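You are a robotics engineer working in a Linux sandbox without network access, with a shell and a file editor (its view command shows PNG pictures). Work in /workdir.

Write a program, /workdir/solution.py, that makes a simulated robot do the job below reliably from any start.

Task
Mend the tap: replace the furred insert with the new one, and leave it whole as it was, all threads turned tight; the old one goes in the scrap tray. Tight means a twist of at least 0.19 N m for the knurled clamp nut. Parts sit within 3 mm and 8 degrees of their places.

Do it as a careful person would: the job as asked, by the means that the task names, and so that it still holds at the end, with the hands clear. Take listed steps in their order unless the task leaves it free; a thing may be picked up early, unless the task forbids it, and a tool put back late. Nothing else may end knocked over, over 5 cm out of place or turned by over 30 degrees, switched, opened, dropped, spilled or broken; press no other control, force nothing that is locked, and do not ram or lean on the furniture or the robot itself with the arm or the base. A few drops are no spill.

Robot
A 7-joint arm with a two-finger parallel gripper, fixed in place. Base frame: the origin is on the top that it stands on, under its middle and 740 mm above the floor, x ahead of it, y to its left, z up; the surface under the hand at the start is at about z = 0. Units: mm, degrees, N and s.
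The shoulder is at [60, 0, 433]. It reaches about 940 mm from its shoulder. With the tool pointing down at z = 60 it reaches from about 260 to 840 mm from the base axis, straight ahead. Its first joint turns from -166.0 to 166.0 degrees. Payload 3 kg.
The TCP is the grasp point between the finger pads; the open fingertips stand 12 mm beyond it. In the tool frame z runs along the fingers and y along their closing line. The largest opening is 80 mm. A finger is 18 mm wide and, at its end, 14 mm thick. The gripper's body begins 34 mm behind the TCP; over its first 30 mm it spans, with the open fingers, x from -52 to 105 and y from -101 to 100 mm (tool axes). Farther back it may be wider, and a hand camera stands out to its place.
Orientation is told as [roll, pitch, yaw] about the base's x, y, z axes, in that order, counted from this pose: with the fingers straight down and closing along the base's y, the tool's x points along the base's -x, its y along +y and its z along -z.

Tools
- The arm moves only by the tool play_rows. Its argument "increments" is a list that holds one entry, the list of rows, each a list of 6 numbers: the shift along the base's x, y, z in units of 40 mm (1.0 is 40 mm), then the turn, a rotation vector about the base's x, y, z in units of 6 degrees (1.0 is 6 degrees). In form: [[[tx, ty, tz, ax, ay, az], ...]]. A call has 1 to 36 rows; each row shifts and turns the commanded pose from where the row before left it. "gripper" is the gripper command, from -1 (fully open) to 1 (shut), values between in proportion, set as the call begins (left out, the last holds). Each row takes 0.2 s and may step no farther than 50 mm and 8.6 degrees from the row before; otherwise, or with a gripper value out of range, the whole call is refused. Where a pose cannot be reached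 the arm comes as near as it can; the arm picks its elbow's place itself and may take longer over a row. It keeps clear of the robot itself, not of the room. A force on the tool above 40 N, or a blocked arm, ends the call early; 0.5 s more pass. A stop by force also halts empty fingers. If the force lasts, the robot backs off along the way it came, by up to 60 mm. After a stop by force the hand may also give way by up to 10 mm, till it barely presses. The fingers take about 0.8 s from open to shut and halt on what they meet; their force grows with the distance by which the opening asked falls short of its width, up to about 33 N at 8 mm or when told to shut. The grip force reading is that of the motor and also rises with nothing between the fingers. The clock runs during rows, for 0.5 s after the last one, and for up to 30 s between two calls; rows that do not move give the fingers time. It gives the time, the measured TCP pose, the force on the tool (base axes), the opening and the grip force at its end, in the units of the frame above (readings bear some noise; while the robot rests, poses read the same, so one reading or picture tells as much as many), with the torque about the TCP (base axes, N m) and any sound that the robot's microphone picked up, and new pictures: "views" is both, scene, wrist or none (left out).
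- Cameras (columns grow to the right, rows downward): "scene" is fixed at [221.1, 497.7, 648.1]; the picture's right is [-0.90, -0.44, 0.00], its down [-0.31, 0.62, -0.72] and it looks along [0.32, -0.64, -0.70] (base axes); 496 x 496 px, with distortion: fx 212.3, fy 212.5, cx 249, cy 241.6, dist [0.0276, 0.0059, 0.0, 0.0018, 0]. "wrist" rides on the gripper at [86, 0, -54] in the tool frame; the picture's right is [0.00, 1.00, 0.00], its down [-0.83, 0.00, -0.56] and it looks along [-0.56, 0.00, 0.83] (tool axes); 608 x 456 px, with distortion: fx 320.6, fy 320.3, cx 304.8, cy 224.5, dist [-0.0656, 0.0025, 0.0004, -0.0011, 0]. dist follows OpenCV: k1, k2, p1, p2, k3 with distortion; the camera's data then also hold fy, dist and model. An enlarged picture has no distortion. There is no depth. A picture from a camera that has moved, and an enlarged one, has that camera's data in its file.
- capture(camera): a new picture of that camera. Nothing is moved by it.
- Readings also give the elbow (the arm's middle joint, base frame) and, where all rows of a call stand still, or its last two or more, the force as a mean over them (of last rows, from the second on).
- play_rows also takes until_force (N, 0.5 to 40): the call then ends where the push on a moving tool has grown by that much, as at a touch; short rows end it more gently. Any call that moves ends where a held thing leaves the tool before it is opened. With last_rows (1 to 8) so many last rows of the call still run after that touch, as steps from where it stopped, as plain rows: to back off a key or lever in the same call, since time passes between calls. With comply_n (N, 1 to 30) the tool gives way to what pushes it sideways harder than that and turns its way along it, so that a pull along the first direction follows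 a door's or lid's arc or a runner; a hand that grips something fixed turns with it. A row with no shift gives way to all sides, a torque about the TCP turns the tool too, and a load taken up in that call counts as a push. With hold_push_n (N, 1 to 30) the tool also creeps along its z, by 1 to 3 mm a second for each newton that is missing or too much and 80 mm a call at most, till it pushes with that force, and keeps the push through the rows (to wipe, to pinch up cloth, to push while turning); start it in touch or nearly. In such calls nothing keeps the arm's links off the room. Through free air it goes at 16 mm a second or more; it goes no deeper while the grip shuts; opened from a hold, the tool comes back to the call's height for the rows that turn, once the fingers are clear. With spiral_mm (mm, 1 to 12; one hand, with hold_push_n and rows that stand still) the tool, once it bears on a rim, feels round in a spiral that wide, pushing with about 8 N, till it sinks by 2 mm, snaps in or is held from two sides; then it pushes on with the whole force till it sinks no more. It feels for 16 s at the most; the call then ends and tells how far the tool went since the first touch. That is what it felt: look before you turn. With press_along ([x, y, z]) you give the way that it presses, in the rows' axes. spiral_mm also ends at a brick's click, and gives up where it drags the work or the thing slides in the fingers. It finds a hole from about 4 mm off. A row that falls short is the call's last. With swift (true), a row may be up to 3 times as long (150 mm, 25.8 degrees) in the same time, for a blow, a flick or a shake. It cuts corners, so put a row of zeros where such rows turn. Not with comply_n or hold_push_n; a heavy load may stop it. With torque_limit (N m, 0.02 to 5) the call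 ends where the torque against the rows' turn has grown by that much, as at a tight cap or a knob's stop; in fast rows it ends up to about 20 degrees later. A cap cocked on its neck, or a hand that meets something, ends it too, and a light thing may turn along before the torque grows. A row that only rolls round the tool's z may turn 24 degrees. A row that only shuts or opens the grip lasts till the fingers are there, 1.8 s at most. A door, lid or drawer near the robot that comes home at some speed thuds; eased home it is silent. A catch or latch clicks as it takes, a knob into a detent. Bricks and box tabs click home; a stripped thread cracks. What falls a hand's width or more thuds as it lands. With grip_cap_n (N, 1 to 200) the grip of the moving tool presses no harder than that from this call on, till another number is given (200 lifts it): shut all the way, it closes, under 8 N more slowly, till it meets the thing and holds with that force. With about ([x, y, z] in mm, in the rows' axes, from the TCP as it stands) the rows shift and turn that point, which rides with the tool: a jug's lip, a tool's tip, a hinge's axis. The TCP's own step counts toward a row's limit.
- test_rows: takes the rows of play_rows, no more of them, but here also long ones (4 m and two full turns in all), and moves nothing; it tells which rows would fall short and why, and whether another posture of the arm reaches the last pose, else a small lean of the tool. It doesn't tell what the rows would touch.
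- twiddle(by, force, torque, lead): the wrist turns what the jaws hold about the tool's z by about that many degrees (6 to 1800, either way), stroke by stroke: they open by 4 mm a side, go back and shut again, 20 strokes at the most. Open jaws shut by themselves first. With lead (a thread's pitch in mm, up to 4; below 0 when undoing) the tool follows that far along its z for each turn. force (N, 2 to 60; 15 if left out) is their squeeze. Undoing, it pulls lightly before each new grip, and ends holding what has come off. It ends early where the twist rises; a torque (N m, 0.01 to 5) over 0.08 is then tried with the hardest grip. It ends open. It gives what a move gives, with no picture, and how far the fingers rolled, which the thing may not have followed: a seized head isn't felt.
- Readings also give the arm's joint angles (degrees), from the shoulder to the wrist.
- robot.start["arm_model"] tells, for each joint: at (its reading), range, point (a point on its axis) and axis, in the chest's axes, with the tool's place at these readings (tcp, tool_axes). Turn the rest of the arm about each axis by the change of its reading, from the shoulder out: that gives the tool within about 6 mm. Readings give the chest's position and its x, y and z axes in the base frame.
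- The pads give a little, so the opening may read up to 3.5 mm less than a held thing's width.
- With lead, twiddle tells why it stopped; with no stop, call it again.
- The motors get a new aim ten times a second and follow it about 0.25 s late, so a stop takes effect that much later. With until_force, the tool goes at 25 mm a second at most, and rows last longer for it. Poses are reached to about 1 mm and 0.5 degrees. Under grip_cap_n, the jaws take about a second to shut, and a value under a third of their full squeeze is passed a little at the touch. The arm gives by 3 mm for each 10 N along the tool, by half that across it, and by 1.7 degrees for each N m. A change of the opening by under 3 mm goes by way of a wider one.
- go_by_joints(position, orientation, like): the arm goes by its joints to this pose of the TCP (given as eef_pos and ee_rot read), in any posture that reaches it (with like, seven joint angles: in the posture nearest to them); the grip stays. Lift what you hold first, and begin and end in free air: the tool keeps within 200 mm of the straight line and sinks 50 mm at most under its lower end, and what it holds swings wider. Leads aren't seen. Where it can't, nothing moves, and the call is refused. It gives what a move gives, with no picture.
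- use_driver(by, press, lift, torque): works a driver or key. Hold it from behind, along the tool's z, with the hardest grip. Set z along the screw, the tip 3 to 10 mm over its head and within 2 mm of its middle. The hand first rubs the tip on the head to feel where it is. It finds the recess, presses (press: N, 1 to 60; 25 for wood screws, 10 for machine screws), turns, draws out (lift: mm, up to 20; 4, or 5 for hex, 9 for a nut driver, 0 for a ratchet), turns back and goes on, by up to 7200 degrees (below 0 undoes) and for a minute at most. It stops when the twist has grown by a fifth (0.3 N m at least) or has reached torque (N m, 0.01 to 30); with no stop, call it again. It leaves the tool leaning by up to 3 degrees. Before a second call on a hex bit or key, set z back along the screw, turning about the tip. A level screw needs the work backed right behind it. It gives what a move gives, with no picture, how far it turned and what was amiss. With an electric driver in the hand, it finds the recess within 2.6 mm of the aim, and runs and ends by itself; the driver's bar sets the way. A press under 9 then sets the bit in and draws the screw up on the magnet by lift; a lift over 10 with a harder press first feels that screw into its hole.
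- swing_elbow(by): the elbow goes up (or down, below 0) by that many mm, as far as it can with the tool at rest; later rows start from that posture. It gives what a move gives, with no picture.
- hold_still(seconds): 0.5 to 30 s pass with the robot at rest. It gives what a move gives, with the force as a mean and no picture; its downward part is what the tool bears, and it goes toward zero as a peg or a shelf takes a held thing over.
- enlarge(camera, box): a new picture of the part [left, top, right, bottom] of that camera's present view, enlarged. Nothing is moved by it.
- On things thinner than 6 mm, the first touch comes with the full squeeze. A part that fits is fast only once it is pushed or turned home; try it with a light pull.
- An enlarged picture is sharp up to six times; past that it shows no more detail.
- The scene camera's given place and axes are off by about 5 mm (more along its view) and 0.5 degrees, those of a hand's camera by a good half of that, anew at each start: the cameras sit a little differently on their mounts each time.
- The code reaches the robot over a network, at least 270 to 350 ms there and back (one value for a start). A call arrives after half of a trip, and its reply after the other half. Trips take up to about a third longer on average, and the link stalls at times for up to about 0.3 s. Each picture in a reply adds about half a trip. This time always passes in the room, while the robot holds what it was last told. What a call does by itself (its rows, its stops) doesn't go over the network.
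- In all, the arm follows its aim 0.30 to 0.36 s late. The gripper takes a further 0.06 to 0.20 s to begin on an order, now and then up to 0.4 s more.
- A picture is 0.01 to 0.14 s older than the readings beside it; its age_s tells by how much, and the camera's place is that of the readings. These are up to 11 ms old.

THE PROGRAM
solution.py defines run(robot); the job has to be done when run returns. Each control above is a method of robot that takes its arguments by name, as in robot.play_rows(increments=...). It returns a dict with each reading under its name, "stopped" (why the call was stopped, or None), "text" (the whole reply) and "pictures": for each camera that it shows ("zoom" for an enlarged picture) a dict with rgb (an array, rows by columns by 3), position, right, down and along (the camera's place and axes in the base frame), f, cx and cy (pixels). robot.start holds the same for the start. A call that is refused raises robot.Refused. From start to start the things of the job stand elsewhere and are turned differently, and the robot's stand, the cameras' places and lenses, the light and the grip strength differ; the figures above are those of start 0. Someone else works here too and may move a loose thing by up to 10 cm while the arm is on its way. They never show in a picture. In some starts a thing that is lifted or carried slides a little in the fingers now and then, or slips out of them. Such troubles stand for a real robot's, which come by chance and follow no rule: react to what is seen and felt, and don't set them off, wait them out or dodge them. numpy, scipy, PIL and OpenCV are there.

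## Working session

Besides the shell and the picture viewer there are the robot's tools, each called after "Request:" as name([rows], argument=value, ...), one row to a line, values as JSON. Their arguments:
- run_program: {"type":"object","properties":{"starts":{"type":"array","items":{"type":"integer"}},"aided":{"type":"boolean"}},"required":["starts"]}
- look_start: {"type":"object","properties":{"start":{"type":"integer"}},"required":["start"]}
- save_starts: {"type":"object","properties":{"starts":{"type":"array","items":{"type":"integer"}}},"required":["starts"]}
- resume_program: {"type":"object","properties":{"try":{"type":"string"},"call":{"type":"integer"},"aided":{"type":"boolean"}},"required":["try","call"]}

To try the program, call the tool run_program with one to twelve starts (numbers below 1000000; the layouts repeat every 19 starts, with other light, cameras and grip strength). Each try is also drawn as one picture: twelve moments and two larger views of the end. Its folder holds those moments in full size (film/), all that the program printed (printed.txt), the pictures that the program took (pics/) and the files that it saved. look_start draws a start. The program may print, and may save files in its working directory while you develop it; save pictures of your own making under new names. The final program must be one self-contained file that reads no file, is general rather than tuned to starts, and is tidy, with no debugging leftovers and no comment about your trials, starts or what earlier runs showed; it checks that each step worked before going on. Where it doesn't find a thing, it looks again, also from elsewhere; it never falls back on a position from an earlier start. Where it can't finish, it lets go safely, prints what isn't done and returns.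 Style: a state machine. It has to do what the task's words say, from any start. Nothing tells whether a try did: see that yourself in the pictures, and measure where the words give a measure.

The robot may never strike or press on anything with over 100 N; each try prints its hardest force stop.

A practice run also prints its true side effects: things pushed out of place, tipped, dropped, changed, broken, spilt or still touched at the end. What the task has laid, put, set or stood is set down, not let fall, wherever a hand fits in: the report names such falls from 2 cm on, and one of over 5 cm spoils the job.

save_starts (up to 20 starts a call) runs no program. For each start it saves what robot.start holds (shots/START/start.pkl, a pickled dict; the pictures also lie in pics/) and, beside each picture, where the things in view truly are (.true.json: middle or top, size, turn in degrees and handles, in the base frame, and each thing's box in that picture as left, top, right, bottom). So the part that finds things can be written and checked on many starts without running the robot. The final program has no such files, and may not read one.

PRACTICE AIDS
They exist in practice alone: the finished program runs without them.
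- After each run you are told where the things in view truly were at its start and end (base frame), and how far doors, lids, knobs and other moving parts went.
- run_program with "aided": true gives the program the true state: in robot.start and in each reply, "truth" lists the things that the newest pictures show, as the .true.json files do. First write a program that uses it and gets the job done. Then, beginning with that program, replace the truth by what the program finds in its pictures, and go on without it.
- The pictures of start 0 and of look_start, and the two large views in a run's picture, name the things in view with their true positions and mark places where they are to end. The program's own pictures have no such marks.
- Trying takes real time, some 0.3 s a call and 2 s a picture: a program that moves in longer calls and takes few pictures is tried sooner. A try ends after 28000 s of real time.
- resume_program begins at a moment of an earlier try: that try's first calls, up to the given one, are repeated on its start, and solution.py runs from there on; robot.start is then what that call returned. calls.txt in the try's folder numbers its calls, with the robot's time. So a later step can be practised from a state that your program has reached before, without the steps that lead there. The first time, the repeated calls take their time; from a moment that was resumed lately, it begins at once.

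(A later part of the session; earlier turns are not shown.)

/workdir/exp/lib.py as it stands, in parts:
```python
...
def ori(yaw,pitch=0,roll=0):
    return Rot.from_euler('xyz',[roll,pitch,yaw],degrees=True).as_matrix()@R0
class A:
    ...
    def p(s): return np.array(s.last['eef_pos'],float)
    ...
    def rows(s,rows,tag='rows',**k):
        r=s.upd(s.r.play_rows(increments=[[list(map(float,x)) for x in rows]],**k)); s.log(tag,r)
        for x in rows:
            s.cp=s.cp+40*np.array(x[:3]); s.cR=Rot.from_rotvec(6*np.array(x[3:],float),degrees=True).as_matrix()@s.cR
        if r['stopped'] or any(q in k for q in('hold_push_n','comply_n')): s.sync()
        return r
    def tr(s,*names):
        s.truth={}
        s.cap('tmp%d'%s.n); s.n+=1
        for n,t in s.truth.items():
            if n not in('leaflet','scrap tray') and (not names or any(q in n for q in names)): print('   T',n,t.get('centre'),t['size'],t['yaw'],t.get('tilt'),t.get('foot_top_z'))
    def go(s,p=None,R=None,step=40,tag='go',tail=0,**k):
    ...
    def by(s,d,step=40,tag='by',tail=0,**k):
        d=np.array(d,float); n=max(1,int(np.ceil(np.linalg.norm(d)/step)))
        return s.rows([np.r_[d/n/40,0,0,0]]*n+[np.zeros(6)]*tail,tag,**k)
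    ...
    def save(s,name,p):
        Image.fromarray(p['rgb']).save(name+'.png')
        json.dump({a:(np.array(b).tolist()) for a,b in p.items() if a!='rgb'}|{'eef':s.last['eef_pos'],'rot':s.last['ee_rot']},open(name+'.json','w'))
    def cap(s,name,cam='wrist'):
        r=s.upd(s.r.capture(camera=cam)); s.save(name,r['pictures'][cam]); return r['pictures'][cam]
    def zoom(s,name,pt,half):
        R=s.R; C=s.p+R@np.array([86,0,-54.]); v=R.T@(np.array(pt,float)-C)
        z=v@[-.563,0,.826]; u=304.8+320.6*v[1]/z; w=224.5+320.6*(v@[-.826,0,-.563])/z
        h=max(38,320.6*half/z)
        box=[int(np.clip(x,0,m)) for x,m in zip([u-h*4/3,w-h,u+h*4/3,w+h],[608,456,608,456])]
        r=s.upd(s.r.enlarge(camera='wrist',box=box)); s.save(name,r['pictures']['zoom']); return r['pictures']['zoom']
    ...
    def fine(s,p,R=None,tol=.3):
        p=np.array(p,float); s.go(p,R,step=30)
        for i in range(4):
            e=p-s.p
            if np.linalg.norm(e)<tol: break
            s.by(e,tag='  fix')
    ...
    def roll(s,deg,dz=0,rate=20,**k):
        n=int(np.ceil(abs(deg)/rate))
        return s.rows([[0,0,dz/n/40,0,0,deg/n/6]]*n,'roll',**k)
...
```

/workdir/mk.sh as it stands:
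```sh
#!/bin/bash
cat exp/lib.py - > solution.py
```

```bash
cd /workdir; ./mk.sh <<'E'
def run(robot):
    a=A(robot)
    T=np.array([570,-78,0.])
    for off,yw in(([0,1.5],0),([-2,0],0),([1.5,-2],3),([1,1],6)):
        print('OFF',off,yw)
        a.fine(T+[*off,201],ori(yw),tol=.6); 
        r=a.by([0,0,-24],step=1.5,until_force=4)
        if a.p[2]>190:
            r=a.rows([np.zeros(6)]*10,'spiral',hold_push_n=6,spiral_mm=3); print(r['text'].split('chest axes')[1][60:])
        a.tr('lever','cart')
        a.by([0,0,0],tail=2)
        a.by([0,0,201-a.p[2]],step=4)
E
```

```text
(no output)
```

Request:
resume_program(try="runs/015_start2", call=421, aided=true)

```text
start 2: the program ran to its end; ended at 908 s after 30 calls; force stops 0; side effects: ut tap lever is still touched; picture: runs/016_start2/film.png
truly, at the start (base frame, mm): new insert middle [335.0, 77.0, 14.0], turned -111.0 degrees; tap shroud middle [570.0, -78.0, 121.0], turned 180.0 degrees; heat stop ring middle [570.0, -78.0, 160.0], turned -180.0 degrees; tap lever middle [533.0, -78.0, 176.0], turned 180.0 degrees; scrap tray top [260.0, -108.0, 4.0], turned 180.0 degrees
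truly, at the end (base frame, mm): tap shroud middle [570.0, -78.0, 121.0], turned 180.0 degrees; heat stop ring middle [569.0, -78.0, 160.0], turned -179.0 degrees; tap lever middle [533.0, -83.0, 199.0], turned -174.0 degrees; furred insert middle [440.0, 60.0, 14.0], turned 179.0 degrees; scrap tray top [260.0, -108.0, 4.0], turned 180.0 degrees; leaflet middle [327.0, -308.0, 133.0], turned 177.0 degrees; scrap tray middle [260.0, -108.0, 13.0], turned 180.0 degrees
ff 44.9 j7 -50.3 STOP ["stopped in row 6: the force on the tool changed by as much as was asked; the commanded pose now lies on the row's line, as far along as the tool got"]
spiral t 888.8 p [569.9, -78.2, 178.5] r [-0.1, 0.0, 2.9] F [-0.6, -0.3, 0.6] M [0.01, 0.01, -0.03] w 37.6 ff 45.2 j7 -51.6 STOP ['mean force: [-0.01, 0.23, 2.45]', 'the tool went since the first touch: [-1.8, 1.4, -17.9]', 'stopped in row 10: it sank and bears again, or is held from two sides; the commanded pose is now the measured one']
d in row 10: it sank and bears again, or is held from two sides; the commanded pose is now the measured one
   T tap cartridge [570.0, -78.0, 146.0] [35.0, 35.0, 72.0] 180.0 0 [110.0, 182.0]
   T tap lever [533.0, -80.0, 177.0] [111.0, 38.0, 26.0] -177.0 0 [164.0, 190.0]
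by t 891.1 p [569.9, -78.0, 178.5] r [-0.1, 0.0, 2.9] F [0.1, -0.6, 0.9] M [-0.01, 0.0, 0.02] w 37.6 ff 45.1 j7 -51.6  ['mean force: [0.35, -0.14, 0.31]']
by t 893.3 p [570.4, -78.9, 200.6] r [-0.1, 0.0, 2.9] F [-0.2, -0.4, -1.2] M [0.0, -0.07, -0.05] w 37.6 ff 44.9 j7 -50.0  []
OFF [1, 1] 6
go t 894.5 p [571.7, -76.8, 201.1] r [-0.1, -0.1, 6.1] F [0.2, -0.4, -2.1] M [-0.01, -0.02, 0.01] w 37.6 ff 45.1 j7 -52.7  []
  fix t 895.6 p [571.0, -76.8, 200.8] r [-0.1, -0.1, 6.1] F [1.1, 0.8, -1.4] M [0.01, 0.0, 0.0] w 37.6 ff 44.9 j7 -52.7  []
by t 897.6 p [570.4, -77.6, 196.4] r [-0.1, -0.1, 6.0] F [-0.5, 0.4, 0.6] M [0.03, -0.04, 0.02] w 37.6 ff 44.5 j7 -53.2 STOP ["stopped in row 6: the force on the tool changed by as much as was asked; the commanded pose now lies on the row's line, as far along as the tool got"]
spiral t 903.5 p [570.2, -78.5, 178.6] r [0.1, 0.1, 6.0] F [0.1, 0.1, 0.9] M [-0.01, -0.01, -0.01] w 37.6 ff 44.8 j7 -54.5 STOP ['mean force: [0.01, 0.36, 2.14]', 'the tool went since the first touch: [-0.2, -1.0, -17.9]', 'stopped in row 10: it sank and bears again, or is held from two sides; the commanded pose is now the measured one']
d in row 10: it sank and bears again, or is held from two sides; the commanded pose is now the measured one
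   T tap cartridge [570.0, -78.0, 146.0] [35.0, 35.0, 72.0] -178.0 0 [110.0, 182.0]
   T tap lever [533.0, -82.0, 177.0] [111.0, 38.0, 26.0] -174.0 0 [164.0, 190.0]
by t 905.9 p [570.2, -78.3, 178.6] r [0.1, 0.1, 6.0] F [-0.1, 0.3, -0.3] M [-0.02, -0.01, 0.0] w 37.6 ff 45.0 j7 -54.5  ['mean force: [-0.07, 0.21, 0.52]']
by t 908.1 p [570.2, -78.7, 200.1] r [0.1, 0.1, 6.0] F [0.1, -1.0, -1.4] M [0.0, -0.05, 0.04] w 37.6 ff 45.1 j7 -53.0  []
```

```bash
cd /workdir; grep -vE '^(go|  fix)' runs/016_start2/printed.txt | cut -c1-330 ; tail -1 runs/016_start2/calls.txt
```

```text
OFF [0, 1.5] 0
by t 847.5 p [570.6, -76.1, 196.6] r [-0.1, -0.1, -0.2] F [0.4, 0.0, -0.1] M [-0.01, 0.01, 0.01] w 37.6 ff 45.0 j7 -46.8 STOP ["stopped in row 7: the force on the tool changed by as much as was asked; the commanded pose now lies on the row's line, as far along as the tool got"]
spiral t 855.3 p [571.8, -77.8, 178.7] r [0.0, 0.2, -0.3] F [0.2, 0.3, 0.3] M [0.04, 0.03, 0.02] w 37.6 ff 45.2 j7 -48.1 STOP ['mean force: [-0.02, 0.13, 3.05]', 'the tool went since the first touch: [1.3, -1.9, -17.9]', 'stopped in row 10: it sank and bears again, or is held from two sides; the commanded pose is now the measure
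d in row 10: it sank and bears again, or is held from two sides; the commanded pose is now the measured one
   T tap cartridge [571.0, -78.0, 146.0] [35.0, 35.0, 72.0] 180.0 0 [110.0, 182.0]
   T tap lever [534.0, -78.0, 177.0] [111.0, 38.0, 26.0] 179.0 0 [164.0, 190.0]
by t 857.8 p [571.8, -77.8, 178.7] r [-0.1, 0.2, -0.3] F [-0.4, 1.2, -1.2] M [-0.05, -0.02, -0.02] w 37.6 ff 45.3 j7 -48.1  ['mean force: [-0.13, -0.11, 0.55]']
by t 859.9 p [571.3, -77.9, 201.0] r [-0.1, 0.2, -0.3] F [0.5, 0.4, -1.1] M [-0.01, -0.01, 0.0] w 37.6 ff 44.8 j7 -46.5  []
OFF [-2, 0] 0
by t 863.2 p [568.3, -78.2, 196.4] r [0.0, 0.1, 0.2] F [-0.6, 0.1, 1.3] M [0.02, -0.03, 0.01] w 37.6 ff 44.7 j7 -47.6 STOP ["stopped in row 6: the force on the tool changed by as much as was asked; the commanded pose now lies on the row's line, as far along as the tool got"]
spiral t 870.4 p [571.1, -77.6, 178.4] r [0.0, 0.1, 0.2] F [-0.2, -0.5, 0.8] M [0.0, 0.03, -0.04] w 37.6 ff 44.5 j7 -48.8 STOP ['mean force: [-0.27, 0.07, 2.82]', 'the tool went since the first touch: [2.4, 0.5, -17.9]', 'stopped in row 10: it sank and bears again, or is held from two sides; the commanded pose is now the measure
d in row 10: it sank and bears again, or is held from two sides; the commanded pose is now the measured one
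   T tap cartridge [570.0, -78.0, 146.0] [35.0, 35.0, 72.0] 180.0 0 [110.0, 182.0]
   T tap lever [534.0, -78.0, 177.0] [111.0, 38.0, 26.0] 180.0 0 [164.0, 190.0]
by t 872.7 p [571.1, -77.6, 178.4] r [-0.1, 0.1, 0.2] F [-0.1, 0.4, 0.9] M [0.01, 0.01, -0.02] w 37.6 ff 45.0 j7 -48.8  ['mean force: [0.04, 0.02, 0.44]']
by t 874.8 p [570.7, -77.6, 201.3] r [-0.1, 0.1, 0.2] F [0.4, 0.3, -1.8] M [-0.01, -0.01, -0.02] w 37.6 ff 45.0 j7 -47.2  []
OFF [1.5, -2] 3
by t 882.6 p [571.8, -79.5, 196.5] r [0.0, 0.0, 3.0] F [-1.4, -0.2, 0.1] M [0.02, 0.01, 0.01] w 37.6 ff 44.9 j7 -50.3 STOP ["stopped in row 6: the force on the tool changed by as much as was asked; the commanded pose now lies on the row's line, as far along as the tool got"]
spiral t 888.8 p [569.9, -78.2, 178.5] r [-0.1, 0.0, 2.9] F [-0.6, -0.3, 0.6] M [0.01, 0.01, -0.03] w 37.6 ff 45.2 j7 -51.6 STOP ['mean force: [-0.01, 0.23, 2.45]', 'the tool went since the first touch: [-1.8, 1.4, -17.9]', 'stopped in row 10: it sank and bears again, or is held from two sides; the commanded pose is now the meas
d in row 10: it sank and bears again, or is held from two sides; the commanded pose is now the measured one
   T tap cartridge [570.0, -78.0, 146.0] [35.0, 35.0, 72.0] 180.0 0 [110.0, 182.0]
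   T tap lever [533.0, -80.0, 177.0] [111.0, 38.0, 26.0] -177.0 0 [164.0, 190.0]
by t 891.1 p [569.9, -78.0, 178.5] r [-0.1, 0.0, 2.9] F [0.1, -0.6, 0.9] M [-0.01, 0.0, 0.02] w 37.6 ff 45.1 j7 -51.6  ['mean force: [0.35, -0.14, 0.31]']
by t 893.3 p [570.4, -78.9, 200.6] r [-0.1, 0.0, 2.9] F [-0.2, -0.4, -1.2] M [0.0, -0.07, -0.05] w 37.6 ff 44.9 j7 -50.0  []
OFF [1, 1] 6
by t 897.6 p [570.4, -77.6, 196.4] r [-0.1, -0.1, 6.0] F [-0.5, 0.4, 0.6] M [0.03, -0.04, 0.02] w 37.6 ff 44.5 j7 -53.2 STOP ["stopped in row 6: the force on the tool changed by as much as was asked; the commanded pose now lies on the row's line, as far along as the tool got"]
spiral t 903.5 p [570.2, -78.5, 178.6] r [0.1, 0.1, 6.0] F [0.1, 0.1, 0.9] M [-0.01, -0.01, -0.01] w 37.6 ff 44.8 j7 -54.5 STOP ['mean force: [0.01, 0.36, 2.14]', 'the tool went since the first touch: [-0.2, -1.0, -17.9]', 'stopped in row 10: it sank and bears again, or is held from two sides; the commanded pose is now the measu
d in row 10: it sank and bears again, or is held from two sides; the commanded pose is now the measured one
   T tap cartridge [570.0, -78.0, 146.0] [35.0, 35.0, 72.0] -178.0 0 [110.0, 182.0]
   T tap lever [533.0, -82.0, 177.0] [111.0, 38.0, 26.0] -174.0 0 [164.0, 190.0]
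by t 905.9 p [570.2, -78.3, 178.6] r [0.1, 0.1, 6.0] F [-0.1, 0.3, -0.3] M [-0.02, -0.01, 0.0] w 37.6 ff 45.0 j7 -54.5  ['mean force: [-0.07, 0.21, 0.52]']
by t 908.1 p [570.2, -78.7, 200.1] r [0.1, 0.1, 6.0] F [0.1, -1.0, -1.4] M [0.0, -0.05, 0.04] w 37.6 ff 45.1 j7 -53.0  []
451 908.1 s play_rows
```

```bash
cd /workdir; python3 - <<'E'
s=open('exp/lib.py').read()
s=s.replace("|{'eef':s.last['eef_pos'],'rot':s.last['ee_rot']}","|{'eef':s.last['eef_pos'],'rot':s.last['ee_rot'],'truth':s.truth,'q':s.last['joint angles'],'w':s.last['grip_width']}")
open('exp/lib.py','w').write(s)
E
./mk.sh <<'E'
def run(robot):
    a=A(robot)
    az=lambda p: np.degrees(np.arctan2(p[1],p[0]-60))
    p=a.p.copy(); p[2]=450
    z=az(p)
    a.go(p,ori(z))
    a.roll(-90)
    for i in range(4):
        a.cap('s%d'%i)
        if i<3: a.roll(90)
    t=a.truth.get('tap shroud') or a.truth['tap lever']
    T=np.array(t['centre']); T[2]=0
    a.roll(-90);a.roll(-90)
    z=az(T)
    a.go(T+[0,0,430],ori(z)); a.roll(-90)
    for i in range(4):
        a.cap('t%d'%i)
        if i<3: a.roll(90)
    a.go(T+[0,0,260])
    for i in range(4):
        a.cap('u%d'%i)
        if i%2: a.zoom('z%d'%i,T+[0,0,120],75)
        if i<3: a.roll(-90)
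    print(a.last['joint angles'])
E
```

```text
(no output)
```

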